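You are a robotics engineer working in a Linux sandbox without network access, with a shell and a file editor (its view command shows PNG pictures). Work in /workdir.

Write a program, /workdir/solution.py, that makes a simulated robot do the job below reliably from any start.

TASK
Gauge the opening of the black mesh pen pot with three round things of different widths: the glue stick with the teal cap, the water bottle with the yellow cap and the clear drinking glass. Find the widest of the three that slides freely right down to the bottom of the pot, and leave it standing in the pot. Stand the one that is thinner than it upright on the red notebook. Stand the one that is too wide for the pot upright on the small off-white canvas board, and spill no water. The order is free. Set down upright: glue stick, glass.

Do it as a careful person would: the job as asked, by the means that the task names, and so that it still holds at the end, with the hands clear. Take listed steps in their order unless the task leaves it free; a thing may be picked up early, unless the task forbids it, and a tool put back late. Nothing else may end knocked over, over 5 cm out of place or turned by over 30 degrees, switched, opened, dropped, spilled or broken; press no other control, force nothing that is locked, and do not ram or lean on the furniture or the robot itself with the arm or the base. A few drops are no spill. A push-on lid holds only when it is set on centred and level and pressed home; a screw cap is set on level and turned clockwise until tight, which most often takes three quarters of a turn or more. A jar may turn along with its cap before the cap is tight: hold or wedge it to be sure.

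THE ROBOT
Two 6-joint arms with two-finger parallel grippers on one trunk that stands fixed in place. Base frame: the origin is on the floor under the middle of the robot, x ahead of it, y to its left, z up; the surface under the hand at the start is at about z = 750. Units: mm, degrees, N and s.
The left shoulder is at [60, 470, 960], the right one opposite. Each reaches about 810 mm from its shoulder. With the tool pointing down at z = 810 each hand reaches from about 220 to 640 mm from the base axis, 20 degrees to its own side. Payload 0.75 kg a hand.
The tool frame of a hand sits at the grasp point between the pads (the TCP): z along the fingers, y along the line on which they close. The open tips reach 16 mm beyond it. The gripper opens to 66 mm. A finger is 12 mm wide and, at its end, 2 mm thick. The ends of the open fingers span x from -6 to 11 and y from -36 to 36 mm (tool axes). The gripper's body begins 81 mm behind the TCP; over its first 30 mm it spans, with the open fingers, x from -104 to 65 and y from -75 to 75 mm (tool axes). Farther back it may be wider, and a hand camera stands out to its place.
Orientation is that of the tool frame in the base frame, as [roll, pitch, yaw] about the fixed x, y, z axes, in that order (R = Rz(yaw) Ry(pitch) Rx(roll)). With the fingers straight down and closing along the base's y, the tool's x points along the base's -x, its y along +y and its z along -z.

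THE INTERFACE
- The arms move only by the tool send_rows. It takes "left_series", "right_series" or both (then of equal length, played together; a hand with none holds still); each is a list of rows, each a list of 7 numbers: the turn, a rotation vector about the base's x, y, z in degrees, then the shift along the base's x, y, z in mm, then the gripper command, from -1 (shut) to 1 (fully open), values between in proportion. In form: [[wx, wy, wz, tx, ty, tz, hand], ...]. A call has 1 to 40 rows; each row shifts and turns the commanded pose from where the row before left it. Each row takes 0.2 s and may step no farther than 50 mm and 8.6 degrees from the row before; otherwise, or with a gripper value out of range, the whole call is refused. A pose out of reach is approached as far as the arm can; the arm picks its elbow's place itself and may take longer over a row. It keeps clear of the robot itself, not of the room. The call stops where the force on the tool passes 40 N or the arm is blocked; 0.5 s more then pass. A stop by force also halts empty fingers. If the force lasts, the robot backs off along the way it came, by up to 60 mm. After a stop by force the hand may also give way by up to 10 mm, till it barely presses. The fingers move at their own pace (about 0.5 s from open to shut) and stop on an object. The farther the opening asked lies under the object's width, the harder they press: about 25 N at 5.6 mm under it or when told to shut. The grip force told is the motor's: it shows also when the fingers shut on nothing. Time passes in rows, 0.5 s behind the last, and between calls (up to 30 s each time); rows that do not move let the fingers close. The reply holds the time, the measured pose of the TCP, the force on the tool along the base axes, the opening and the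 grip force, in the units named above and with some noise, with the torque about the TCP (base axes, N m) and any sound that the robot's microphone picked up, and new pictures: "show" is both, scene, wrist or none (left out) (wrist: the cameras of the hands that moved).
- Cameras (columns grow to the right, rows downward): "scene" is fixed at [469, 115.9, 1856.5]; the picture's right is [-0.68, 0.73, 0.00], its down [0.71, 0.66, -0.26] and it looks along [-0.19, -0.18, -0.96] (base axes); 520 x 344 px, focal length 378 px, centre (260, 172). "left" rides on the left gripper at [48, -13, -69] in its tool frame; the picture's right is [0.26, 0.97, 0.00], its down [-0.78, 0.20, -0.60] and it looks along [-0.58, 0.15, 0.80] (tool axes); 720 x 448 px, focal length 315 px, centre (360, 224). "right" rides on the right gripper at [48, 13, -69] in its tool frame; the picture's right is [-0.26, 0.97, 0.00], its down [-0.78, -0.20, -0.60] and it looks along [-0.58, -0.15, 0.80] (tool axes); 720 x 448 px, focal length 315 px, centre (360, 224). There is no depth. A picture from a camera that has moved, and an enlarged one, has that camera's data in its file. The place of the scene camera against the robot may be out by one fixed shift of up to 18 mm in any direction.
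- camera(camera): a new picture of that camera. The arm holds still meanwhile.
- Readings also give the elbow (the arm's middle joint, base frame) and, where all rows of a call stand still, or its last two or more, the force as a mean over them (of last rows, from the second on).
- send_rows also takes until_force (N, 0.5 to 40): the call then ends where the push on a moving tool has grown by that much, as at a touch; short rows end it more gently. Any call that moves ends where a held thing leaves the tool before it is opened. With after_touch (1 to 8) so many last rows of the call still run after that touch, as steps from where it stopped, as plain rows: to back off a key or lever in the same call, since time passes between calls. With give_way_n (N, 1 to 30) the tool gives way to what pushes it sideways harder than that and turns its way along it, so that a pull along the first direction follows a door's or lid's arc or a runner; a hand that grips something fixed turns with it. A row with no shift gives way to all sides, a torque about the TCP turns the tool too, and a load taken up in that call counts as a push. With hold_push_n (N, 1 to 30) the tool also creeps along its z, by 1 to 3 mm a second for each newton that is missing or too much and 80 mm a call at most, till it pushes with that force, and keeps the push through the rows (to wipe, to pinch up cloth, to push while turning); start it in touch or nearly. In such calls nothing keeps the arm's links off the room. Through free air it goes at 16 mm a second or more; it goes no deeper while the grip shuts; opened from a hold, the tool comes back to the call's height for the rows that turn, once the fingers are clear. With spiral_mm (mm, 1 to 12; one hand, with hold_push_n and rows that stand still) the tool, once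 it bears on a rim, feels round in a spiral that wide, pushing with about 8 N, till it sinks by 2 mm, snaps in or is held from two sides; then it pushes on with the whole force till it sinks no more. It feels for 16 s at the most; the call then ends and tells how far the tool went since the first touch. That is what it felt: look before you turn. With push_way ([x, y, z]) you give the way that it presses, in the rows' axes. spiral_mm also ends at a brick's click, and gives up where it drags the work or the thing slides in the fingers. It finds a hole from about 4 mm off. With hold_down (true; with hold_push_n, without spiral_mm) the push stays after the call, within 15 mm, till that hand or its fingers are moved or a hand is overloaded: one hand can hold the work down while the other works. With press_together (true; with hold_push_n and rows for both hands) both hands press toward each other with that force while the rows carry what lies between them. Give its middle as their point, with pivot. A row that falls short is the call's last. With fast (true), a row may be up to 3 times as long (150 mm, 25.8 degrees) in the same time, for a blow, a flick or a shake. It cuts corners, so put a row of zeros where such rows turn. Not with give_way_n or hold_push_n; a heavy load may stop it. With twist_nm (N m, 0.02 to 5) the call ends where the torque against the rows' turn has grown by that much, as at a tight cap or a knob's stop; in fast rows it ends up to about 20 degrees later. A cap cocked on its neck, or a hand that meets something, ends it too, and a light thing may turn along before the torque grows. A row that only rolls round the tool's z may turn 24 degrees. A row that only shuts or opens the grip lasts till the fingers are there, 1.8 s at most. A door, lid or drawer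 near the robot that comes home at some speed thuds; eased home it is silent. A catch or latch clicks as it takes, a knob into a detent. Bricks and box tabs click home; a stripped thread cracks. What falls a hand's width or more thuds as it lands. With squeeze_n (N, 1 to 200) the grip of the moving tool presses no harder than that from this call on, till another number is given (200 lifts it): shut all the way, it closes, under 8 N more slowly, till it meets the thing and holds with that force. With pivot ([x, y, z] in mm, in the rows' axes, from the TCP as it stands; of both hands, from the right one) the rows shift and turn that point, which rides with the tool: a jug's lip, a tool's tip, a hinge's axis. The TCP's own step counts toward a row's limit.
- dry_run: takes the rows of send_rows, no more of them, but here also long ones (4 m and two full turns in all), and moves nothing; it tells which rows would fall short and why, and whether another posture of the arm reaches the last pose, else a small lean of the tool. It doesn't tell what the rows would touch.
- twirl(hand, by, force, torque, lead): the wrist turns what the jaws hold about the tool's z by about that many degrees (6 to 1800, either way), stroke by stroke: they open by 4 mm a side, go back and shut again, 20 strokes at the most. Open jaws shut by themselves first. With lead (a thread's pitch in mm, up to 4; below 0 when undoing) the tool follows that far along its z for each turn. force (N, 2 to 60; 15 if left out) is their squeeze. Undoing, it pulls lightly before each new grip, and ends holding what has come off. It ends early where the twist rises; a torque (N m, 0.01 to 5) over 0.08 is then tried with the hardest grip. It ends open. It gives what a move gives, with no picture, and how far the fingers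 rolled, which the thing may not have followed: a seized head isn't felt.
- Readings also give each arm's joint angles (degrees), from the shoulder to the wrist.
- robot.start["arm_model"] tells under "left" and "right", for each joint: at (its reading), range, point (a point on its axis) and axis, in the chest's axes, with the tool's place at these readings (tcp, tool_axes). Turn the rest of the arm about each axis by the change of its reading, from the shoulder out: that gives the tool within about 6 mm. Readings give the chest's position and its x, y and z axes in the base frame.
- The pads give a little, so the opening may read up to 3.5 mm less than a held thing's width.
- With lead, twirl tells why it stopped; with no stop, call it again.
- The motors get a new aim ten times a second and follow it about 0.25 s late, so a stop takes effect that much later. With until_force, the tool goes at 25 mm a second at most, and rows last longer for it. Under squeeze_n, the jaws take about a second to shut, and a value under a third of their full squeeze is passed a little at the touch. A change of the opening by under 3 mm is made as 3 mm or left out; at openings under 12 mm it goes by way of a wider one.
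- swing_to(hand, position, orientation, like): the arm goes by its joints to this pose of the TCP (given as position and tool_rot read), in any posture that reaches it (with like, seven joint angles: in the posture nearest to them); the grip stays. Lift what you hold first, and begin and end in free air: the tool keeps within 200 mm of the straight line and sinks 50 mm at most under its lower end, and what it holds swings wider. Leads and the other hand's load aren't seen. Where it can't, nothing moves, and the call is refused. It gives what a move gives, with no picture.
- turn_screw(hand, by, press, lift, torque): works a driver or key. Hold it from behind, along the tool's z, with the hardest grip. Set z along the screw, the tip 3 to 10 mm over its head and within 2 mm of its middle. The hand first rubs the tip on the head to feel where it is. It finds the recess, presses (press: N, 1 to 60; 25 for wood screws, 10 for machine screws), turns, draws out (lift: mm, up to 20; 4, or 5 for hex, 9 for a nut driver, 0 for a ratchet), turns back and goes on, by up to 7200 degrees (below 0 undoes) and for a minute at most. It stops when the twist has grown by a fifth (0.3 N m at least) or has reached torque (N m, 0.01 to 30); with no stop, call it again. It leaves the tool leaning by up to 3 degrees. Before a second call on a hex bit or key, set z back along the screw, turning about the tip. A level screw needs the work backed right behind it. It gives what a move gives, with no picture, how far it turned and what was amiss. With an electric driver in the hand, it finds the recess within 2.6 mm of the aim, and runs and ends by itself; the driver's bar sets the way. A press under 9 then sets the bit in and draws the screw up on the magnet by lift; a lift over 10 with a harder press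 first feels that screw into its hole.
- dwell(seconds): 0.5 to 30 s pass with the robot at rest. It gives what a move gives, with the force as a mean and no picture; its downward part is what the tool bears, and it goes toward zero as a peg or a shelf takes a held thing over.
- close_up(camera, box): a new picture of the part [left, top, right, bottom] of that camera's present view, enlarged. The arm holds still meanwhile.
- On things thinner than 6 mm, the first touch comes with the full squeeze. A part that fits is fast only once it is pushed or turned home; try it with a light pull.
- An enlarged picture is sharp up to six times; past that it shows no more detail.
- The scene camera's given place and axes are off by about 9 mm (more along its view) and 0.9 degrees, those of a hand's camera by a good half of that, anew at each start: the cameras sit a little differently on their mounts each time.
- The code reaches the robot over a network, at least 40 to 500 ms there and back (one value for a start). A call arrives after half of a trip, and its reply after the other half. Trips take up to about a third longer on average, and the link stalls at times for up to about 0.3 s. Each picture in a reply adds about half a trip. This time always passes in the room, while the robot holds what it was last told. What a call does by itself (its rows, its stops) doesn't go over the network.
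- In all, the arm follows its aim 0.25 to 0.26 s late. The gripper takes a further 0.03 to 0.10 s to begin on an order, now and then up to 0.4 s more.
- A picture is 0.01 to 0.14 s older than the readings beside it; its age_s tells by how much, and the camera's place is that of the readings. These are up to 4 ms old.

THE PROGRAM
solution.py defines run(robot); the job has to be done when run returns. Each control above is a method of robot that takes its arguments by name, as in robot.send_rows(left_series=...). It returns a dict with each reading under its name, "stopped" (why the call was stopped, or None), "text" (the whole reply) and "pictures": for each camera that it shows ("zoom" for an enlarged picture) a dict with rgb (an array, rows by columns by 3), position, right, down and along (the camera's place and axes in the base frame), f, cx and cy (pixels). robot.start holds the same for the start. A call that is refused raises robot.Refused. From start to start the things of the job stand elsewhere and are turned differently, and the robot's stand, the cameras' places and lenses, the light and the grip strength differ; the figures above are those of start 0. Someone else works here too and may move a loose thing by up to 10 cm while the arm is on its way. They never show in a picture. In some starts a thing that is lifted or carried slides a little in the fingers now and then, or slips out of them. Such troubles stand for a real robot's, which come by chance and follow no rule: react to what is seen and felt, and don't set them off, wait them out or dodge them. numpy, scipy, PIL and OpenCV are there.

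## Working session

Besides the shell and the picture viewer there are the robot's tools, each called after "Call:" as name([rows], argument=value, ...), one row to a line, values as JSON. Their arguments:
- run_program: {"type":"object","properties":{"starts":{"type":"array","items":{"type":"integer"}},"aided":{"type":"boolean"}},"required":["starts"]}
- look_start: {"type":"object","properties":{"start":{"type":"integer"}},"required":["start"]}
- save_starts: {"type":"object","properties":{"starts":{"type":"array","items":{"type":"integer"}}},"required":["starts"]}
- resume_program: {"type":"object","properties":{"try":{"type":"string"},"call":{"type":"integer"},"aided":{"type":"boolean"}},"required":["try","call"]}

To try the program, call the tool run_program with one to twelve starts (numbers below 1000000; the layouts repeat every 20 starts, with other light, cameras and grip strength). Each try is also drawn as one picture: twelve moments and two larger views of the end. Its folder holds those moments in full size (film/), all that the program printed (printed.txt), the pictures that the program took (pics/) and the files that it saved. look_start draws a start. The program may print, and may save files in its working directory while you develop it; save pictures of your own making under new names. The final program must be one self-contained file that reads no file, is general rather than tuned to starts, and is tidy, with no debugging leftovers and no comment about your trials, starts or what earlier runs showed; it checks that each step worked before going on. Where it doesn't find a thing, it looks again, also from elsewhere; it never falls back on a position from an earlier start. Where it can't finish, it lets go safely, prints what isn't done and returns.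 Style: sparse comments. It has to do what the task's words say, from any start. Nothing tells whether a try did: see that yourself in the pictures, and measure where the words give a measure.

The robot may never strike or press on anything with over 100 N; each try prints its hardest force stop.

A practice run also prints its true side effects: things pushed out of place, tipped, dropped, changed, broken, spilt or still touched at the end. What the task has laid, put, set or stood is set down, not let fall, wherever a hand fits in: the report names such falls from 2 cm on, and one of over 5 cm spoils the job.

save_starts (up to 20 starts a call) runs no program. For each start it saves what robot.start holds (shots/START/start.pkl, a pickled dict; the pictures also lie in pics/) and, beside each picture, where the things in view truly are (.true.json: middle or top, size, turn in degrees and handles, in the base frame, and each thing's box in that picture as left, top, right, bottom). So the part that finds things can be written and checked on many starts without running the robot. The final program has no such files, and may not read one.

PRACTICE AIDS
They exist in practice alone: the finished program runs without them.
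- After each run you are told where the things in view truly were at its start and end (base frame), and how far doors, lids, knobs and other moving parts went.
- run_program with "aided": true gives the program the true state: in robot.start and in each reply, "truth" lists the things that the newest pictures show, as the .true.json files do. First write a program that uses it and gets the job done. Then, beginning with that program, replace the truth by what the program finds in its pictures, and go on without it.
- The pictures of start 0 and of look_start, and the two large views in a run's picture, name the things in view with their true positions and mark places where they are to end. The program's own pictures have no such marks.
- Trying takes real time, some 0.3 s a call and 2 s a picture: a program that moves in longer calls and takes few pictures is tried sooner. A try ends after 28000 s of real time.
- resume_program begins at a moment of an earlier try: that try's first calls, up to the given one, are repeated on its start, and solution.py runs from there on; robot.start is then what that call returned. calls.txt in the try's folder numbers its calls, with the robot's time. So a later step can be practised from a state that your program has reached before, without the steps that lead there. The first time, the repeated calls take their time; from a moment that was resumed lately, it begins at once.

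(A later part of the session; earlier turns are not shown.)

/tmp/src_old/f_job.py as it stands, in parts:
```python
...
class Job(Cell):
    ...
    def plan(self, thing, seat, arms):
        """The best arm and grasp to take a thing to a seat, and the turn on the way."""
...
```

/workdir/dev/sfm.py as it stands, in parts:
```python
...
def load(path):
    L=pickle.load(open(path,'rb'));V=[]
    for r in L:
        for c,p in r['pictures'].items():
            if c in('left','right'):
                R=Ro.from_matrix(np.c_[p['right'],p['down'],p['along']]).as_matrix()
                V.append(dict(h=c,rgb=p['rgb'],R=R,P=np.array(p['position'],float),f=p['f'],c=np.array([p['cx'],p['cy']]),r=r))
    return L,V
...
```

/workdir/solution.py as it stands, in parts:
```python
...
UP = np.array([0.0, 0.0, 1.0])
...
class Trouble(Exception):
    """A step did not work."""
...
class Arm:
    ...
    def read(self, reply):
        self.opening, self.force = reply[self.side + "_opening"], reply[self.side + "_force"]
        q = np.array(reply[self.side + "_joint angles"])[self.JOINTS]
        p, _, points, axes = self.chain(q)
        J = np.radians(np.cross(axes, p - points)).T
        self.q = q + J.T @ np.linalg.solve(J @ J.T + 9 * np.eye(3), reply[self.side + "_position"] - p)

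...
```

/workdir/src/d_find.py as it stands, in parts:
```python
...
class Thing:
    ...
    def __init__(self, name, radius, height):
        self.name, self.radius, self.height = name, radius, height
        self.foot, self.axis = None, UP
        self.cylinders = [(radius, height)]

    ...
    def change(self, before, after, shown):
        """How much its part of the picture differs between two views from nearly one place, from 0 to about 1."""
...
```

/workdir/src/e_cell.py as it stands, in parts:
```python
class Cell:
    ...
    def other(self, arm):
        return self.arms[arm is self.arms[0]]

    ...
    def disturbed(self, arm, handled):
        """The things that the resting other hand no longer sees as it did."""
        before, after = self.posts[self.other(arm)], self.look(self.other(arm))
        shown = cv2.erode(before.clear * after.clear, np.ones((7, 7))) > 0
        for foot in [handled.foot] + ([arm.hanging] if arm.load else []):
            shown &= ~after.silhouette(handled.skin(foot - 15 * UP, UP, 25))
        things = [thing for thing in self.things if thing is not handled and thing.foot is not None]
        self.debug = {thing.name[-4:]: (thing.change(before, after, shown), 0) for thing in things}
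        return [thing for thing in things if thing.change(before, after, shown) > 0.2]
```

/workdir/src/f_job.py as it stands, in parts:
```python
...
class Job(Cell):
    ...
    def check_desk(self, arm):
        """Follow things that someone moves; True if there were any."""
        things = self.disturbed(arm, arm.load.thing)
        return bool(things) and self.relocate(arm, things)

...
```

```bash
cd /workdir; cat src/f_job.py
```

```text
Grasp = namedtuple("Grasp", "offset R back bend cost")
Load = namedtuple("Load", "thing foot axis gripped slid")
Plan = namedtuple("Plan", "score thing seat arm grasp turn")


class Stick(Capped):
    opening, squeeze, held, lift, leeway = 60, 200, (19, 28), 34, 22

    def grasps(self, ahead):
        for turn, tilt in product(range(-120, 121, 15), (-20, 0, 20, 40, 55)):
            yield Grasp(73 * UP, tool(ahead + turn, tilt), 75 * UP, 1, abs(turn) / 20 + abs(tilt) / 10)


class Bottle(Capped):
    """Hangs in the fingers by its cap. A hard grip would bite into the thin neck."""

    opening, squeeze, held, lift, leeway = JAWS, 12, (22, 36), 24, 19

    def __init__(self):
        super().__init__("water bottle", 32, 216, "yellow", 16, 19)
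        self.cylinders = [(32, 158), (27, 178), (19, 216)]

    def grasps(self, ahead):
        for turn, tilt in product((0, -20, 20), (90, 97, 104)):
            yield Grasp(194 * UP, tool(ahead + turn, tilt), at(-75 * heading(ahead + turn), 10), -1,
                        abs(turn) / 4 + (tilt - 90) / 4)


class Glass(Vessel):
    opening, squeeze, held, lift, leeway = 36, 200, (1.5, 8), 26, 20

    def grasps(self, ahead):
        for turn, side, tilt in product(range(-120, 121, 15), (90, -90), (-15, 0, 15, 30)):
            R = tool(ahead + turn, tilt) @ rot([3.5 * np.sign(side), 0, 0])
            wall = at((self.radius - 3.5) * heading(ahead + turn + side), self.height - 19)
            yield Grasp(wall - 3 * R[:, 0], R, 72 * UP, 1, abs(turn) / 20 + abs(tilt) / 2)


class Job(Cell):
    def __init__(self, robot):
        self.stick = Stick("glue stick", 12.5, 95, "teal", 12.3, 34)
        self.bottle = Bottle()
        self.glass = Glass("glass", 40, 92, True)
        self.pot = Vessel("pen pot", 40, 98, False)
        self.notebook = Flat("notebook", (155, 210), 13, "red")
        self.board = Flat("canvas board", (150, 100), 3, "white")
        super().__init__(robot, [self.stick, self.bottle, self.glass, self.pot, self.notebook, self.board])
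        self.targets, self.plan, self.ground = {}, None, []

    def clear_hands(self):
        if self.plan:
            if self.plan.arm.load:
                self.put_down(self.plan.arm)
            self.withdraw(self.plan.arm)
            self.plan = None
        for arm in sorted(self.arms, key=lambda arm: -arm.bend):
            if arm.bend < 0:
                self.flip(arm)
            if self.map:
                self.travel(arm, self.stop(arm, 0), 30)
            if arm.grip < 1:
                self.jaws(arm, JAWS)

    def withdraw(self, arm):
        """Rise straight up, in case something nearby has been moved."""
        p, R = arm.pose()
        least, top = min(self.clearance(arm, arm.q) - 2, 20), None
        for z in np.arange(p[2] + 25, 1070, 25):
            q = arm.solve(at(p, z), R, arm.bend)
            if q is None or q[2] < 50 or self.clearance(arm, q) < least:
                break
            top = at(p, z)
        if top is not None:
            self.glide(arm, (top, R), 20)

    def locate(self, things, views):
        for thing in things:
            thing.foot = thing.find(views, self.bottle.foot) if isinstance(thing, Vessel) else thing.find(views)
            if thing.foot is not None and thing.foot[2] < DESK + 3:
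                self.ground.append(thing.foot)

    def relocate(self, arm, things):
        """Find things again with the other hand; True if any has moved. One not found is avoided where it was."""
        feet = [thing.foot for thing in things]
        self.locate(things, self.survey_alone(self.other(arm)))
        lost = [thing.name for thing in things if thing.foot is None]
        for thing, foot in zip(things, feet):
            if thing.foot is None:
                thing.foot = foot
        if lost:
            raise Trouble(f"the {lost[0]} is out of sight")
        return any(norm(thing.foot - foot) > 10 for thing, foot in zip(things, feet))

    def seat(self, target):
        return target.foot + 4 * UP if target is self.pot else target.top

    def done(self, thing):
        target = self.targets[thing]
        if thing.foot is None or target.foot is None:
            return False
        gap = thing.foot - self.seat(target)
        return abs(gap[2]) < 7 and norm(gap[:2]) < (12 if target is self.pot else target.radius - thing.radius * 0.75)

    def vacant(self, thing):
        """Spots of bare desk for a thing, between places where things have stood."""
        ends = np.unique(np.round(np.array(self.ground) / 10) * 10, axis=0)
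        spots = np.vstack([np.linspace(a, b, 7) for a, b in combinations(ends, 2)])
        spots = [thing.foot] + [at(spot * 20, DESK) for spot in np.unique(np.round(spots[:, :2] / 20), axis=0)]
        others = [other for other in self.things if other is not thing and other.foot is not None]
        return [spot for spot in spots if all(other.distance(spot[None])[0] > thing.radius + 12 for other in others)]

    def room(self, arm, thing, poses, bend):
        """The clearance at some poses, and what it costs that the arm is stretched there."""
        joints = [arm.solve(*pose, bend) for pose in poses]
        if any(q is None for q in joints):
            return -np.inf, 0
        return (min(35, *(self.clearance(arm, q, [thing], thing.opening) for q in joints)),
                max(0, *(70 - q[2] for q in joints)) / 3)

    def plans(self, thing, seat):
        """Arms and grasps that take a thing to a seat, with the turn on the way."""
        for arm in self.arms:
            ahead = bearing(thing.foot - arm.shoulder)
            sweep = bearing(seat - arm.shoulder) - ahead
            for grasp in thing.grasps(ahead):
                p = thing.foot + grasp.offset
                first, strain = self.room(arm, thing, [(p + s * grasp.back, grasp.R) for s in (0, 0.5, 1)], grasp.bend)
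                for extra in (0, 30, -30, 60, -60) if first > 6 else ():
                    turn = rot(UP * (sweep + extra))
                    p, rise = seat + turn @ grasp.offset, UP * (135 if thing is self.bottle else 40)
                    poses = [(p + shift, turn @ grasp.R) for shift in (0, rise, turn @ grasp.back)]
                    last, more = self.room(arm, thing, poses, grasp.bend)
                    if last > 6:
                        score = min(first, last) - grasp.cost - abs(extra) / 8 - max(strain, more)
                        yield Plan(score, thing, seat, arm, grasp, turn)
                    if last >= first:
                        break

    def best_plan(self, thing, doubt=0):
        plans = self.plans(thing, self.seat(self.targets[thing]))
        return max(plans, key=lambda plan: plan.score + self.random.normal(0, doubt), default=None)

    def prospect(self, plan, things):
        """How well a move goes, and the other moves after it. The tall bottle is best left till last."""
        foot, plan.thing.foot = plan.thing.foot, plan.seat
        later = [self.best_plan(thing) for thing in things if thing is not plan.thing]
        plan.thing.foot = foot
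        return plan.score + sum(other.score if other else -60 for other in later) - 8 * (plan.thing is self.bottle)

    def choose(self, things, doubt):
        """The next move; after failures, chance has a say."""
        things = [thing for thing in things if thing.foot is not None and self.targets[thing].foot is not None]
        plans = list(filter(None, (self.best_plan(thing, doubt) for thing in things)))
        if not plans:
            raise Trouble("nothing that is left can be found and reached")
        return max(plans, key=lambda plan: self.prospect(plan, things) + self.random.normal(0, 3 * doubt))

    def confirm(self, arm, thing):
        foot = thing.refind(self.look(arm), thing.foot, lattice(14, -3, 3))
        if foot is None:
            raise Trouble(f"the {thing.name} is not where it was")
        for other in self.disturbed(arm, thing):
            raise Trouble(f"the {other.name} is not where it was")
        return at(foot, thing.foot[2])

    def pick(self, thing, arm, grasp):
        if arm.bend != grasp.bend:
            self.flip(arm)
        self.jaws(arm, thing.opening)
        self.travel(arm, (thing.foot + grasp.offset + grasp.back, grasp.R), 4)
        for share in (0.6, 0):
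            thing.foot = self.confirm(arm, thing)
            goal = thing.foot + grasp.offset + share * grasp.back, grasp.R
            self.glide(arm, goal, 10)
        self.settle(arm, goal, 2)
        self.jaws(arm, 0, thing.squeeze)
        p, R = arm.pose()
        foot = R.T @ (thing.foot - p)
        foot[1] = -grasp.offset @ grasp.R[:, 1]
        arm.load = Load(thing, foot, R.T @ UP, foot, 0)
        if not arm.has_hold:
            raise Trouble(f"the {thing.name} is not in the fingers")

    def check_hold(self, arm):
        """Follow the load as it slides down in the fingers; True if it has done so."""
        load, (p, R) = arm.load, arm.pose()
        foot = load.thing.refind(self.look(arm), p + R @ load.gripped, lattice(2, -34, 3), 0.7)
        slid = 0 if foot is None else (p + R @ load.gripped - foot)[2]
        if slid < load.slid + 6:
            return False
        arm.load = load._replace(foot=load.foot - (slid - load.slid) * load.axis, slid=slid)
        if slid > load.thing.leeway:
            raise Trouble(f"the {load.thing.name} has slid too far")
        return True

    def check_desk(self, arm):
        """Follow things that someone moves; True if there were any."""
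        things = self.disturbed(arm, arm.load.thing)
        return bool(things) and self.relocate(arm, things)

    def carry(self, arm, foot, R, checks=()):
        """Raise the load and take it level to a place, in short legs; False as soon as a check notes a change."""
        start = arm.pose()
        way = [arm.holding(at(arm.hanging, foot[2]), start[1])]
        for rising in (True, False):
            if not rising:
                start, way = arm.pose(), self.route(arm, arm.holding(foot, R), True)
            for a, b in zip([start] + way, way):
                for share in np.linspace(0, 1, int(span(a, b) / 70 + 1.93))[1:]:
                    self.glide(arm, between(a, b, share), 9)
                    if any(check(arm) for check in checks):
                        return False
        return True

    def lower(self, arm, seat, R):
        """Go down until the load bears on something, then ease off; returns the height left above the seat."""
        goal, pressed, friction = arm.holding(seat, R)[0], 0, 10
        height = arm.pose()[0][2] - goal[2]
        for _ in range(60):
            before, step = height, np.clip(height / 3, 4, 10)
            self.glide(arm, (goal + (before - step) * UP, R), 6)
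            height = arm.pose()[0][2] - goal[2]
            if before - height > 0.45 * step:
                pressed, friction = min(step - before + height, 0), arm.force[2]
            else:
                pressed += step - before + height
            if pressed > (11 if height < 6 else 22) or pressed > 3 and arm.force[2] > friction + 9 or height < -22:
                break
        self.play({arm: [[0, 0, 0, 0, 0, float(max(pressed, 0)), arm.grip]]})
        return height

    def release(self, arm):
        thing, grasp = arm.load.thing, self.plan.grasp
        p, R = arm.pose()
        self.jaws(arm, thing.opening)
        thing.foot, arm.load = at(arm.hanging, min(arm.hanging[2], DESK + 13)), None
        self.glide(arm, (p + R @ grasp.R.T @ grasp.back, R), 10)

    def put_down(self, arm):
        """Stand the load on the nearest bare spot, if it is still held, and let go."""
        thing, here, R = arm.load.thing, arm.hanging, arm.pose()[1]
        spots = sorted(self.vacant(thing), key=lambda spot: norm(spot - at(here, DESK)) + norm(spot - thing.foot) / 2)
        for spot in spots[:40]:
            if not arm.has_hold:
                break
            goal = arm.holding(spot, rot(UP * turn_between(here - arm.shoulder, spot - arm.shoulder, UP)) @ R)
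            if self.room(arm, thing, [goal], arm.bend)[0] > 6:
                with suppress(Trouble):
                    height = self.pot.height + 25 if here[2] > DESK + 60 else thing.lift
                    self.carry(arm, spot + height * UP, goal[1])
                    if self.lower(arm, spot, goal[1]) < 30:
                        break
        else:
            self.lower(arm, at(arm.hanging, DESK), arm.pose()[1])
        self.release(arm)

    def align(self, arm):
        """Measure where the hanging bottle and the pot are with the other hand's camera; False if it sees no pot."""
        sides, gaps, self.debug2 = [], [], []
        for view in self.watch(self.other(arm), self.pot.top + 30 * UP, [self.bottle, self.pot]):
            pot = np.tanh(self.pot.flanks(view, self.pot.foot, np.arange(15, 90, 2), [0]) / 0.2).mean((0, 3))[:, 0]
            steps = self.bottle.flanks(view, at(self.pot.foot, arm.hanging[2]), np.arange(6, 135, 2), np.arange(-4, 4.1, 0.5))
            bottle = np.tanh(abs(ndimage.uniform_filter1d(steps, 5)) / 0.3).mean((0, 3)).max(1)
            self.debug2.append('%.1f/%.2f %.1f/%.2f' % (SHIFTS[pot.argmax()], pot.max(), SHIFTS[bottle.argmax()], bottle.max()))
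            if pot.max() < 0.3:
                return False
            sides.append(unit(np.cross(UP, view.P - self.pot.foot)))
            gaps.append(SHIFTS[[pot.argmax(), bottle.argmax()]])
        self.pot.foot, bottle = self.pot.foot + np.linalg.lstsq(sides, gaps, 0.1)[0].T
        self.debug2.append(str((self.pot.foot - bottle)[:2]))
        arm.load = arm.load._replace(foot=arm.load.foot + arm.pose()[1].T @ at(bottle - arm.hanging, 0))
        return True

    def insert(self, arm, R):
        """Try the bottle in the pot; True if it slides right down."""
        if not self.carry(arm, self.pot.top + 26 * UP, R, [self.check_hold]):
            return False
        if not self.align(arm):
            self.relocate(arm, [self.pot])
            return False
        self.settle(arm, arm.holding(self.pot.top + 22 * UP, R), 2)
        return self.lower(arm, self.seat(self.pot), R) < 25

    def stand(self, arm, target, R):
        """Stand the load on the middle of something flat; True if that is still in place."""
        if not self.carry(arm, target.foot + arm.load.thing.lift * UP, R, [self.check_hold, self.check_desk]):
            return False
        return self.lower(arm, target.top, R) < 25 and not self.check_desk(arm)

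    def deliver(self, plan):
        self.plan, arm, target, R = plan, plan.arm, self.targets[plan.thing], plan.turn @ plan.grasp.R
        self.pick(plan.thing, arm, plan.grasp)
        if not any(self.insert(arm, R) if target is self.pot else self.stand(arm, target, R) for _ in range(6)):
            raise Trouble(f"the {plan.thing.name} does not come to rest in its place")
        self.release(arm)

    def gauge(self, views):
        """Compare the glass with the pot's opening by eye. The next widest thing has to prove its fit by sliding in."""
        if self.glass.foot is None or self.pot.foot is None:
            raise Trouble("the glass and the pen pot are not both to be seen")
        if self.glass.rim(views) + WALL / 2 < self.pot.rim(views) - WALL / 2:
            raise Trouble("the glass does not look too wide for the pen pot")
        return {self.stick: self.notebook, self.glass: self.board, self.bottle: self.pot}

    def assess(self):
        """Look the desk over with empty hands; returns the things that are not yet in their places."""
        self.clear_hands()
        views = self.survey()
        self.locate(self.things, views)
        missing = [thing for thing in self.things if thing.foot is None]
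        if missing:
            views += [view for arm in self.arms for view in self.survey_alone(arm, 60)]
            self.locate(missing, views)
        self.targets = self.targets or self.gauge(views)
        return [thing for thing in self.targets if not self.done(thing)]

    def work(self):
        left, failures = [self.stick, self.glass, self.bottle], 0
        for _ in range(12):
            try:
                left = self.assess()
                if not left:
                    return
                self.deliver(self.choose(left, min(failures, 3)))
            except (Trouble, self.robot.Refused) as trouble:
                failures += 1
                print("Looking again:", trouble)
        with suppress(Trouble, self.robot.Refused):
            left = self.assess()
        if left:
            print("Not done:", ", ".join(thing.name for thing in left))


def run(robot):
    Job(robot).work()
```

```bash
cd /workdir; cat dev/log.py dev/off.py dev/t15.py dev/sum.sh dev/sim.py; ls runs | tail -20; cat runs/025_start255/out.txt | cut -c1-220 | head -120
```

```text
import pickle as _pickle, time as _time, builtins as _b, traceback as _tb
_out=open('out.txt','w');_S={'t':0,'T':{},'n':0,'d':0,'pics':0}
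_NAMES={'glue stick':'stick','water bottle':'bottle','pen pot':'pot','brush water glass':'glass','notebook':'book','small canvas board':'board'}
def _say(*a):_b.print('%4.0f c%-3d'%(_S['t'],_S['n'])+' '*_S['d'],*a,file=_out,flush=True)
def print(*a,**k):_say('PRINT',*a);_b.print(*a)
def _truth(r):
    T={x['name']:np.array(x['centre']) for x in r.get('truth',[])}
    if all(k in T for k in('lid','water bottle','pen pot')):_S['rel']=(T['pen pot']-2*T['water bottle']+T['lid'])[:2]
    for x in r.get('truth',[]):
        n=_NAMES.get(x['name'])
        if n:
            v=np.array([*x['centre'][:2],x['foot_top_z'][0],x['tilt']],float);o=_S['T'].get(n)
            if o is None or abs(v-o).max()>1.5:
                _S['T'][n]=v
                if o is not None:_say('   ~',n,v.astype(int),'' if _S.get('held')==n else 'MOVED %d'%norm((v-o)[:3]))
class _Spy:
    def __init__(s,r):s.r=r;s.start=r.start;s.Refused=r.Refused;s.log=[('start',{},r.start)];_truth(r.start)
    def __getattr__(s,n):
        f=getattr(s.r,n)
        def g(**k):
            r=f(**k);s.log.append((n,k,r));_S['n']+=1;_S['t']=r.get('time',_S['t']);_truth(r)
            if r.get('stopped'):_say('STOPPED',r['stopped'])
            return r
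        return g
def _f(x):
    if isinstance(x,Thing):return x.name
    if callable(x):return ''
    if isinstance(x,Arm):return x.side
    if isinstance(x,View):return 'view%s'%getattr(x,'agree','')
    if type(x).__name__=='Plan':return 'plan(%s %.0f %s cost %.1f)'%(x.thing.name,x.score,x.arm.side,x.grasp.cost)
    if type(x).__name__=='Grasp':return 'grasp'
    if getattr(x,'shape',0)==(3,3):return ''
    if isinstance(x,(tuple,list)):return '('+' '.join(_f(y) for y in x if getattr(y,'shape',0)!=(3,3))+')' if len(x)<6 else '[%d]'%len(x)
    if isinstance(x,(float,np.floating)):return '%.1f'%x
    return str(x).replace('\n','')
def _trace(cls,name):
    f=getattr(cls,name,None)
    if f is None:return
    def g(s,*a,**k):
        n0=_S['n'];_S['d']+=1
        try:r=f(s,*a,**k)
        except Trouble as e:_S['d']-=1;_say(name,'TROUBLE',e);raise
        _S['d']-=1;x=''
        for arm in s.arms:
            if arm.load:_S['held']=[v for k,v in _NAMES.items() if k.split()[-1]==arm.load.thing.name.split()[-1]][0]
        if name=='release':_S['held']=None
        if name in('settle','travel'):
            p,R=a[0].pose();x='err %s %.1f calls %d'%(p-a[1][0],norm(rotvec(R@a[1][1].T)),_S['n']-n0)
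            if name=='travel' or len(a)>2 and a[2]>3:return r
        if name=='locate':a=();x=' '.join('%s %s'%(t.name[-5:],t.foot) for t in s.things)+'\n   TRUE '+' '.join('%s %s'%(k,v.astype(int)) for k,v in _S['T'].items())
        if name=='check_hold':
            p,R=a[0].pose();x='o %.1f foot %s %s%.2f'%(a[0].opening,a[0].hanging,*a[0].load.thing.debug)
        if name in('confirm',):x='%s%.2f'%[t for t in a if isinstance(t,Thing)][0].debug
        if name=='align':x=' '.join(s.debug2)+' true %s'%_S.get('rel')
        if name=='disturbed':x=' '.join('%s %.2f'%(k,v[0]) for k,v in s.debug.items())
        _say(name,*[_f(y) for y in a if not(name=='settle')],'->',_f(r) if r is not None else '',x)
        _S.setdefault('ev',[]).append((name,_S['n'],_f(a)))
        return r
    setattr(cls,name,g)
for _n in('settle travel locate disturbed relocate choose confirm pick check_hold carry lower release deliver flip align recover put_down watch stand_up relay gauge').split():_trace(Job,_n)
_oi=Job.__init__
def _ni(s,r):_oi(s,r);_S['job']=s
Job.__init__=_ni
_run=run
def run(robot):
    np.set_printoptions(precision=1,suppress=True,linewidth=170)
    s=_Spy(robot)
    try:_run(s)
    except Exception:_say(_tb.format_exc());_b.print('CRASH')
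    finally:
        _pickle.dump(s.log,open('log.pkl','wb'));j=_S['job']
        if j.map:_pickle.dump(dict(v=[(v.P,v.R) for v in j.map.views],ev=_S.get('ev'),**{a.side:a.error for a in j.arms}),open('map.pkl','wb'))
import sys,glob,pickle,time,os
import numpy as np
SRC=''.join(open(f).read() for f in sorted(glob.glob('/workdir/src/*.py')))
exec(compile(SRC,'SRC','exec'),globals())
np.set_printoptions(precision=1,suppress=True,linewidth=170)
class Fake:
    def __init__(s,st):s.start=st
class Run:
        s.L=pickle.load(open(path+'/log.pkl','rb'));s.job=j=Job(Fake(s.L[0][2]));d=s.d=pickle.load(open(path+'/map.pkl','rb'))
        j.map=DeskMap.__new__(DeskMap)
        for a in j.arms:a.error=d[a.side]
        s.pics=[i for i,(n,k,r) in enumerate(s.L) if i and r['pictures']]
    def goto(s,i):
        for n,k,r in s.L[i::-1]:
            if 'left_position' in r:
                for a in s.job.arms:a.read(r)
                break
    def truth(s,i):
        T={}
        for n,k,r in s.L[:i+1]:
            for t in r.get('truth',[]):T[t['name']]=t
        return T
    def view(s,i,reg=True):
        s.goto(i);n,k,r=s.L[i];side=k.get('camera') or [x for x in r['pictures'] if x in SIDES][0]
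        a=s.job.arms[side=='right'];v=View(r['pictures'].get(side) or r['pictures']['zoom'],a,s.job.other(a).balls(s.job.other(a).q))
        if i in s.pics[:len(s.d['v'])]:v.P,v.R=s.d['v'][s.pics.index(i)]
        return v
    def survey(s):
        V=[s.view(i) for i in s.pics[:len(s.d['v'])]]
        for t in s.job.things:t.foot=t.find(V)
        return V
def draw(im,v,X,col=(255,0,255)):
    for u in v.project(X):
        if abs(u).max()<5000:cv2.circle(im,tuple(int(round(x*4)) for x in u),3,col,-1,cv2.LINE_AA,2)
    return im
def sheet(ims,cols,name='v/a.png',scale=1):
    ims=[cv2.resize(np.ascontiguousarray(i),None,fx=scale,fy=scale,interpolation=cv2.INTER_AREA if scale<1 else cv2.INTER_CUBIC) for i in ims];h=max(i.shape[0] for i in ims);w=max(i.shape[1] for i in ims)
    o=np.zeros((h*-(-len(ims)//cols),w*cols,3),np.uint8)
    for k,i in enumerate(ims):
        if i.ndim==2:i=np.dstack([i]*3)
        o[k//cols*h:k//cols*h+i.shape[0],k%cols*w:k%cols*w+i.shape[1]]=np.clip(i,0,255)
    cv2.imwrite('/workdir/'+name,o[...,::-1])
exec(open('/workdir/dev/off.py').read())
ims=[]
for x in sys.argv[1:]:
    s,n=x.split(':');r=Run('runs/'+s);n=int(n);v=r.view(n)
    m=[k for name,k,a in r.d['ev'] if name=='locate' and k<n][-1];m=[i for i in r.pics if i<=m+1 and r.L[i][1]['camera']==v.arm.side][-1];w=r.view(m)
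    ims+=[(w.rgb*(0.6+0.4*w.clear[...,None]))[::-1,::-1],(v.rgb*(0.6+0.4*v.clear[...,None]))[::-1,::-1],(128+600*(v.detail-w.detail))[::-1,::-1]];print(x,m,v.P-w.P,rotvec(v.R@w.R.T))
sheet(ims,3,scale=0.7)
#!/bin/bash
# short digest of runs: dev/sum.sh 012
for d in /workdir/runs/$1_start*; do echo "== ${d##*/}"; grep -E "MOVED ([6-9]|[0-9][0-9])|STOPPED|PRINT|Error|check_hold.* -[12][0-9]\.\]|${2:-align}" $d/out.txt | cut -c1-170 | tr -s ' '; done
# kinematic dry run of the planner over the layouts, with random displacements
exec(open('/workdir/dev/off.py').read())
import json
N={'glue stick':'stick','water bottle':'bottle','pen pot':'pot','brush water glass':'glass','notebook':'notebook','small canvas board':'board'}
def layout(s):
    T={}
    for c in ['scene','left','right']:
        for t in json.load(open(f'/workdir/shots/{s}/pics/000_{c}.true.json'))['things']:
            if t['name'] in N:T[N[t['name']]]=at(t['centre'],750)
    return T
class Rb(Fake):
    class Refused(Exception):pass
class Sim(Job):
    def __init__(s,st,T):
        super().__init__(Rb(st));s.log=[];s.map=True;s.least=99;s.hi=0
        for k,v in T.items():getattr(s,k).foot=v.copy()
        for a in s.arms:a.q=a.solve(at((300,400*a.sign),1090),tool(0))
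    def survey(s):
        for a in s.arms:a.q=a.solve(*s.stop(a,8))
    def locate(s,things,views):s.ground+=[t.foot for t in things if t.foot[2]<753]
    def disturbed(s,*a):return []
    def align(s,arm):s.watch(s.other(arm),s.pot.top+30*UP,[s.bottle,s.pot]);return np.zeros(3)
    def glide(s,arm,goal,step=15,**k):
        path=arm.line(arm.pose(),goal)
        if path is None:raise Trouble('glide out of reach '+sys._getframe(1).f_code.co_name)
        ig=[s.plan.thing,s.pot] if s.plan and s.plan.thing is s.bottle and arm is s.plan.arm else [s.plan.thing] if s.plan and arm is s.plan.arm else []
        c=min(s.clearance(arm,q,ig) for q in path);arm.q=path[-1]
        if c<s.least:s.least=c;s.where=sys._getframe(1).f_code.co_name+'/'+sys._getframe(2).f_code.co_name+'/'+(s.plan.thing.name if s.plan else '')
        if arm.load and arm.load[0] is not s.bottle:s.hi=max(s.hi,arm.hanging[2]-750)
    def call(s,c,**k):
        assert c=='swing_to';s.arms[k['hand']=='right'].q=np.delete(k['like'],2)
    def jaws(s,arm,o,**k):arm.grip=2*o/JAWS-1;arm.opening=o if o else sum(s.plan.thing.held)/2
    def look(s,arm):return None
    def lower(s,arm,seat,R):s.glide(arm,arm.holding(seat,R));return 0
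    def deliver(s,p):s.log.append('%s/%s%.0f'%(p.thing.name[-5:],p.arm.side[0],p.score));super().deliver(p)
    def watch(s,*a,**k):
        r=super().watch(*a,**k);p,d=s.debug;s.log.append('V%d:%d,%d'%(p[0]-p[1],*d));return r
Thing.refind=lambda s,v,g,*a:g
if __name__=='__main__':
    mode=sys.argv[1];rng=np.random.default_rng(int(sys.argv[2]))
    for n in range(int(sys.argv[3]),int(sys.argv[4])):
        T=layout(n%20);tag=''
        if mode=='move':
            k=rng.choice(list(T))
            while True:
                p=T[k]+at(heading(rng.uniform(0,360))*rng.uniform(50,100),0);r=dict(stick=13,bottle=32,pot=40,glass=40,notebook=100,board=70)
                if 270<p[0]<600 and all(norm(p-T[o])>r[k]+r[o]+12 for o in T if o!=k):break
            T[k]=p;tag='%s%s'%(k,p[:2].astype(int))
        j=Sim(pickle.load(open(f'/workdir/shots/{n%20}/start.pkl','rb')),T);t0=time.time()
        def print(*a):j.log.append('['+' '.join(map(str,a[1:] if a[0].startswith('Look') else a))+']')
        try:j.work()
        except Trouble as e:j.log.append('CRASH %s'%e)
        L=[x for i,x in enumerate(j.log) if x not in j.log[:i]]
        if mode!='move' or any('[' in x for x in L) or j.least<4 or j.hi>50:sys.stdout.write('%d %s %s least %.0f %s hi %.0f %.0fs\n'%(n,tag,' '.join(L),j.least,j.where,j.hi,time.time()-t0));sys.stdout.flush()
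017_start102
017_start104
017_start105
017_start107
017_start108
018_start104
019_start104
020_start104
021_start107
021_start109
021_start110
021_start111
021_start112
021_start113
025_start114
025_start215
025_start235
025_start240
025_start251
025_start255
  54 c28  locate ->  stick [524.9 125.8 750.4] ottle [421.5 -25.  750.1] glass [ 373.2 -165.   750. ] n pot [366.9 106.1 750. ] ebook [435. 452. 750.] board [ 459. -336.  750.]
   TRUE stick [529 125 750   0] book [441 451 750   0] bottle [425 -25 750   0] pot [371 106 750   0] glass [ 377 -164  750    0] board [ 459 -337  750    0]
  54 c28  gauge [18] -> {<<run_path>.Stick object at 0x7effea5c9550>: <<run_path>.Flat object at 0x7effea5c9a90>, <<run_path>.Glass object at 0x7effea5c97f0>: <<run_path>.Flat object at 0x7effeb1b2710>, <<run_path>.Bottl
  54 c28  choose (glue stick glass water bottle) 0 -> plan(glue stick 33 left cost 2.0) 
  93 c33     disturbed left glue stick -> () ttle 0.12 lass 0.08  pot 0.08 book 0.06 oard 0.04
  93 c33    confirm left glue stick -> [522.9 127.8 750.4] [-2.  2.  3.]0.32
  96 c36     disturbed left glue stick -> () ttle 0.09 lass 0.08  pot 0.07 book 0.03 oard 0.04
  96 c36    confirm left glue stick -> [523.9 127.8 750.4] [1. 0. 3.]0.36
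 100 c38    settle ->  err [1.6 0.4 1.2] 0.4 calls 1
 102 c39   pick glue stick left grasp ->  
 105 c40       ~ stick [529 124 776   1] 
 105 c41    check_hold left -> False o 23.4 foot [524.2 128.2 776.7] [ 0. -1.  1.]0.30
 105 c42    disturbed left glue stick -> () ttle 0.10 lass 0.08  pot 0.06 book 0.03 oard 0.05
 109 c43       ~ stick [512 190 782   0] 
 109 c44    check_hold left -> False o 23.4 foot [506.5 193.4 782.7] [ 1. -1.  0.]0.28
 109 c45    disturbed left glue stick -> () ttle 0.12 lass 0.07  pot 0.07 book 0.05 oard 0.05
 114 c46       ~ stick [495 253 782   0] 
 114 c47    check_hold left -> False o 23.4 foot [488.8 256.5 782.8] [-1.  0.  3.]0.27
 114 c48    disturbed left glue stick -> () ttle 0.10 lass 0.07  pot 0.07 book 0.05 oard 0.06
 118 c49       ~ stick [477 319 784   0] 
 118 c50    check_hold left -> False o 23.4 foot [470.7 322.4 784.9] [-1. -1.  2.]0.28
 118 c51    disturbed left glue stick -> () ttle 0.10 lass 0.09  pot 0.07 book 0.03 oard 0.06
 122 c52       ~ stick [459 383 783   0] 
 122 c53    check_hold left -> False o 23.4 foot [452.2 385.2 783.2] [0. 0. 1.]0.27
 122 c54    disturbed left glue stick -> () ttle 0.13 lass 0.08  pot 0.07 book 0.09 oard 0.06
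 126 c55       ~ stick [443 450 786   0] 
 126 c56    check_hold left -> False o 23.4 foot [435.6 451.9 786.2] [1. 0. 0.]0.26
 126 c57    disturbed left glue stick -> () ttle 0.15 lass 0.08  pot 0.08 book 0.12 oard 0.07
 126 c57   carry left [435. 452. 784.]  ( ) -> True 
 129 c58       ~ stick [442 450 779   0] 
 131 c59       ~ stick [442 451 773   0] 
 132 c60       ~ stick [442 452 768   1] 
 134 c61       ~ stick [442 451 763   1] 
 136 c62       ~ stick [445 451 763   0] 
 138 c64   lower left [435. 452. 763.]  -> -0.2 
 138 c65   disturbed left glue stick -> (glass) ttle 0.19 lass 0.55  pot 0.09 book 0.13 oard 0.06
 144 c66        ~ stick [444 449 763   0] 
 164 c78    locate ->  stick [523.9 127.8 750.4] ottle [421.5 -25.  750.1] glass [ 375.8 -165.1  750. ] n pot [366.9 106.1 750. ] ebook [435. 452. 750.] board [ 459. -336.  750.]
   TRUE stick [444 449 763   0] book [441 451 750   0] bottle [425 -25 750   0] pot [371 106 750   0] glass [ 377 -164  750    0] board [ 459 -337  750    0]
 164 c78   relocate left (glass) -> False 
 170 c80   release left ->  
 170 c80  deliver plan(glue stick 33 left cost 2.0) ->  
 235 c112 locate ->  stick [437.5 449.3 762.8] ottle [421.5 -25.1 750. ] glass [ 373.2 -165.7  750. ] n pot [366.9 105.9 750. ] ebook [435. 452. 750.] board [ 459. -336.  750.]
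   TRUE stick [444 449 763   0] book [441 451 750   0] bottle [425 -25 750   0] pot [371 106 750   0] glass [ 377 -164  750    0] board [ 459 -337  750    0]
 235 c112 choose (glass water bottle) 0 -> plan(glass 34 right cost 0.8) 
 248 c116    disturbed right glass -> () tick 0.00 ttle 0.02  pot 0.06 book 0.20 oard 0.02
 248 c116   confirm right glass -> [ 377.2 -161.7  750. ] [ 4.  4. -1.]0.30
 250 c119    disturbed right glass -> (notebook) tick 0.00 ttle 0.02  pot 0.06 book 0.21 oard 0.02
 250 c119   confirm TROUBLE the notebook is not where it was
 250 c119  pick TROUBLE the notebook is not where it was
 250 c119 deliver TROUBLE the notebook is not where it was
 250 c119 PRINT Looking again: the notebook is not where it was
 318 c151 locate ->  stick [437.6 449.6 762.4] ottle [421.5 -25.  750. ] glass [ 373.1 -164.9  750. ] n pot [366.9 106.  750. ] ebook [435. 452. 750.] board [ 459. -336.  750.]
   TRUE stick [444 449 763   0] book [441 451 750   0] bottle [425 -25 750   0] pot [371 106 750   0] glass [ 377 -164  750    0] board [ 459 -337  750    0]
 318 c151 choose (glass water bottle) 1 -> plan(glass 34 right cost 1.5) 
 331 c155    disturbed right glass -> (notebook) tick 0.00 ttle 0.02  pot 0.06 book 0.29 oard 0.03
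 331 c155   confirm TROUBLE the notebook is not where it was
 331 c155  pick TROUBLE the notebook is not where it was
 331 c155 deliver TROUBLE the notebook is not where it was
 331 c155 PRINT Looking again: the notebook is not where it was
 398 c187 locate ->  stick [437.6 449.7 762.4] ottle [421.5 -25.  750.1] glass [ 373.1 -165.   750. ] n pot [366.9 106.  750. ] ebook [435. 452. 750.] board [ 459. -336.  750.]
   TRUE stick [444 449 763   0] book [441 451 750   0] bottle [425 -25 750   0] pot [371 106 750   0] glass [ 377 -164  750    0] board [ 459 -337  750    0]
 398 c187 choose (glass water bottle) 2 -> plan(glass 32 right cost 3.0) 
 415 c192    disturbed right glass -> (notebook) tick 0.00 ttle 0.02  pot 0.05 book 0.27 oard 0.02
 415 c192   confirm TROUBLE the notebook is not where it was
 415 c192  pick TROUBLE the notebook is not where it was
 415 c192 deliver TROUBLE the notebook is not where it was
 415 c192 PRINT Looking again: the notebook is not where it was
 483 c224 locate ->  stick [437.4 449.1 762.8] ottle [421.3 -25.  750. ] glass [ 373.1 -164.9  750. ] n pot [366.9 106.  750. ] ebook [435. 452. 750.] board [ 459. -336.  750.]
   TRUE stick [444 449 763   0] book [441 451 750   0] bottle [425 -25 750   0] pot [371 106 750   0] glass [ 377 -164  750    0] board [ 459 -337  750    0]
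 483 c224 choose (glass water bottle) 3 -> plan(glass 31 right cost 3.8) 
 496 c229    disturbed right glass -> (notebook) tick 0.00 ttle 0.02  pot 0.07 book 0.26 oard 0.03
 496 c229   confirm TROUBLE the notebook is not where it was
 496 c229  pick TROUBLE the notebook is not where it was
 496 c229 deliver TROUBLE the notebook is not where it was
 496 c229 PRINT Looking again: the notebook is not where it was
 566 c261 locate ->  stick [437.  449.3 762.6] ottle [421.6 -25.  749.9] glass [ 374.  -164.2  750. ] n pot [366.9 106.  750. ] ebook [435. 452. 750.] board [ 459. -336.  750.]
   TRUE stick [444 449 763   0] book [441 451 750   0] bottle [425 -25 750   0] pot [371 106 750   0] glass [ 377 -164  750    0] board [ 459 -337  750    0]
 566 c261 choose (glass water bottle) 3 -> plan(water bottle 32 right cost 0.0) 
 582 c263   flip right ->  
 589 c267    disturbed right water bottle -> (notebook) tick 0.00 lass 0.04  pot 0.10 book 0.30 oard 0.00
 589 c267   confirm TROUBLE the notebook is not where it was
 589 c267  pick TROUBLE the notebook is not where it was
 589 c267 deliver TROUBLE the notebook is not where it was
 589 c267 PRINT Looking again: the notebook is not where it was
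 607 c271 flip right ->  
 660 c300 locate ->  stick [437.9 449.9 761.8] ottle [421.7 -25.3 749.9] glass [ 373.1 -165.   750. ] n pot [366.9 105.9 750. ] ebook [435. 452. 750.] board [ 459. -336.  750.]
   TRUE stick [444 449 763   0] book [441 451 750   0] bottle [425 -25 750   0] pot [371 106 750   0] glass [ 377 -164  750    0] board [ 459 -337  750    0]
 660 c300 choose (glass water bottle) 3 -> plan(water bottle 27 right cost 5.0) 
 675 c302   flip right ->  
 684 c307    disturbed right water bottle -> (notebook) tick 0.00 lass 0.06  pot 0.07 book 0.36 oard 0.00
 684 c307   confirm TROUBLE the notebook is not where it was
 684 c307  pick TROUBLE the notebook is not where it was
 684 c307 deliver TROUBLE the notebook is not where it was
 684 c307 PRINT Looking again: the notebook is not where it was
 702 c311 flip right ->  
 755 c340 locate ->  stick [437.4 449.2 762.5] ottle [421.5 -25.1 749.9] glass [ 374. -165.  750.] n pot [366.9 105.9 750. ] ebook [435. 452. 750.] board [ 459. -336.  750.]
   TRUE stick [444 449 763   0] book [441 451 750   0] bottle [425 -25 750   0] pot [371 106 750   0] glass [ 377 -164  750    0] board [ 459 -337  750    0]
 755 c340 choose (glass water bottle) 3 -> plan(glass 34 right cost 0.8) 
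 768 c344    disturbed right glass -> (notebook) tick 0.00 ttle 0.02  pot 0.07 book 0.35 oard 0.02
 768 c344   confirm TROUBLE the notebook is not where it was
 768 c344  pick TROUBLE the notebook is not where it was
 768 c344 deliver TROUBLE the notebook is not where it was
 768 c344 PRINT Looking again: the notebook is not where it was
 835 c376 locate ->  stick [438.  449.8 762.1] ottle [421.3 -25.2 750. ] glass [ 374. -165.  750.] n pot [366.9 105.9 750. ] ebook [435. 452. 750.] board [ 459. -336.  750.]
   TRUE stick [444 449 763   0] book [441 451 750   0] bottle [425 -25 750   0] pot [371 106 750   0] glass [ 377 -164  750    0] board [ 459 -337  750    0]
 835 c376 choose (glass water bottle) 3 -> plan(glass 33 right cost 2.2) 
 851 c381    disturbed right glass -> (notebook) tick 0.00 ttle 0.02  pot 0.06 book 0.30 oard 0.01
 851 c381   confirm TROUBLE the notebook is not where it was
 851 c381  pick TROUBLE the notebook is not where it was
 851 c381 deliver TROUBLE the notebook is not where it was
 851 c381 PRINT Looking again: the notebook is not where it was
 918 c413 locate ->  stick [437.7 449.5 762.4] ottle [421.5 -25.2 749.9] glass [ 373.1 -165.8  750. ] n pot [366.9 106.  750. ] ebook [435. 452. 750.] board [ 459. -336.  750.]
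   TRUE stick [444 449 763   0] book [441 451 750   0] bottle [425 -25 750   0] pot [371 106 750   0] glass [ 377 -164  750    0] board [ 459 -337  750    0]
 918 c413 choose (glass water bottle) 3 -> plan(water bottle 25 left cost 0.0) 
 933 c415   flip left ->  
 942 c420    disturbed left water bottle -> (glass) tick 0.00 lass 0.60  pot 0.06 book 0.05 oard 0.03
 942 c420   confirm TROUBLE the glass is not where it was
 942 c420  pick TROUBLE the glass is not where it was
 942 c420 deliver TROUBLE the glass is not where it was
```

```bash
cd /workdir; python - <<'EOF'
import re
def sub(f,a,b):
    s=open(f).read(); assert s.count(a)==1,(f,a,s.count(a)); open(f,'w').write(s.replace(a,b))
sub('src/d_find.py','''        self.foot, self.axis = None, UP
''','''        self.foot, self.axis, self.unrest = None, UP, 0.2
''')
sub('src/e_cell.py','''        """The things that the resting other hand no longer sees as it did."""''','''        """The things that the resting other hand no longer sees as it did. Each alarm makes the next less likely."""''')
sub('src/e_cell.py','''        return [thing for thing in things if thing.change(before, after, shown) > 0.2]''','''        things = [thing for thing in things if thing.change(before, after, shown) > thing.unrest]
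        for thing in things:
            thing.unrest += 0.1
        return things''')
sub('src/f_job.py','''        for other in self.disturbed(arm, thing):
            raise Trouble(f"the {other.name} is not where it was")
''','''        if self.check_desk(arm):
            raise Trouble("something has been moved")
''')
sub('src/f_job.py','''self.disturbed(arm, arm.load.thing)''','''self.disturbed(arm, self.plan.thing)''')
EOF
cat src/*.py dev/log.py > solution.py; python -c "import ast;ast.parse(open('solution.py').read())"; tail -c 200 src/e_cell.py | cat -A | tail -4
```

```text
        things = [thing for thing in things if thing.change(before, after, shown) > thing.unrest]$
        for thing in things:$
            thing.unrest += 0.1$
        return things$
```

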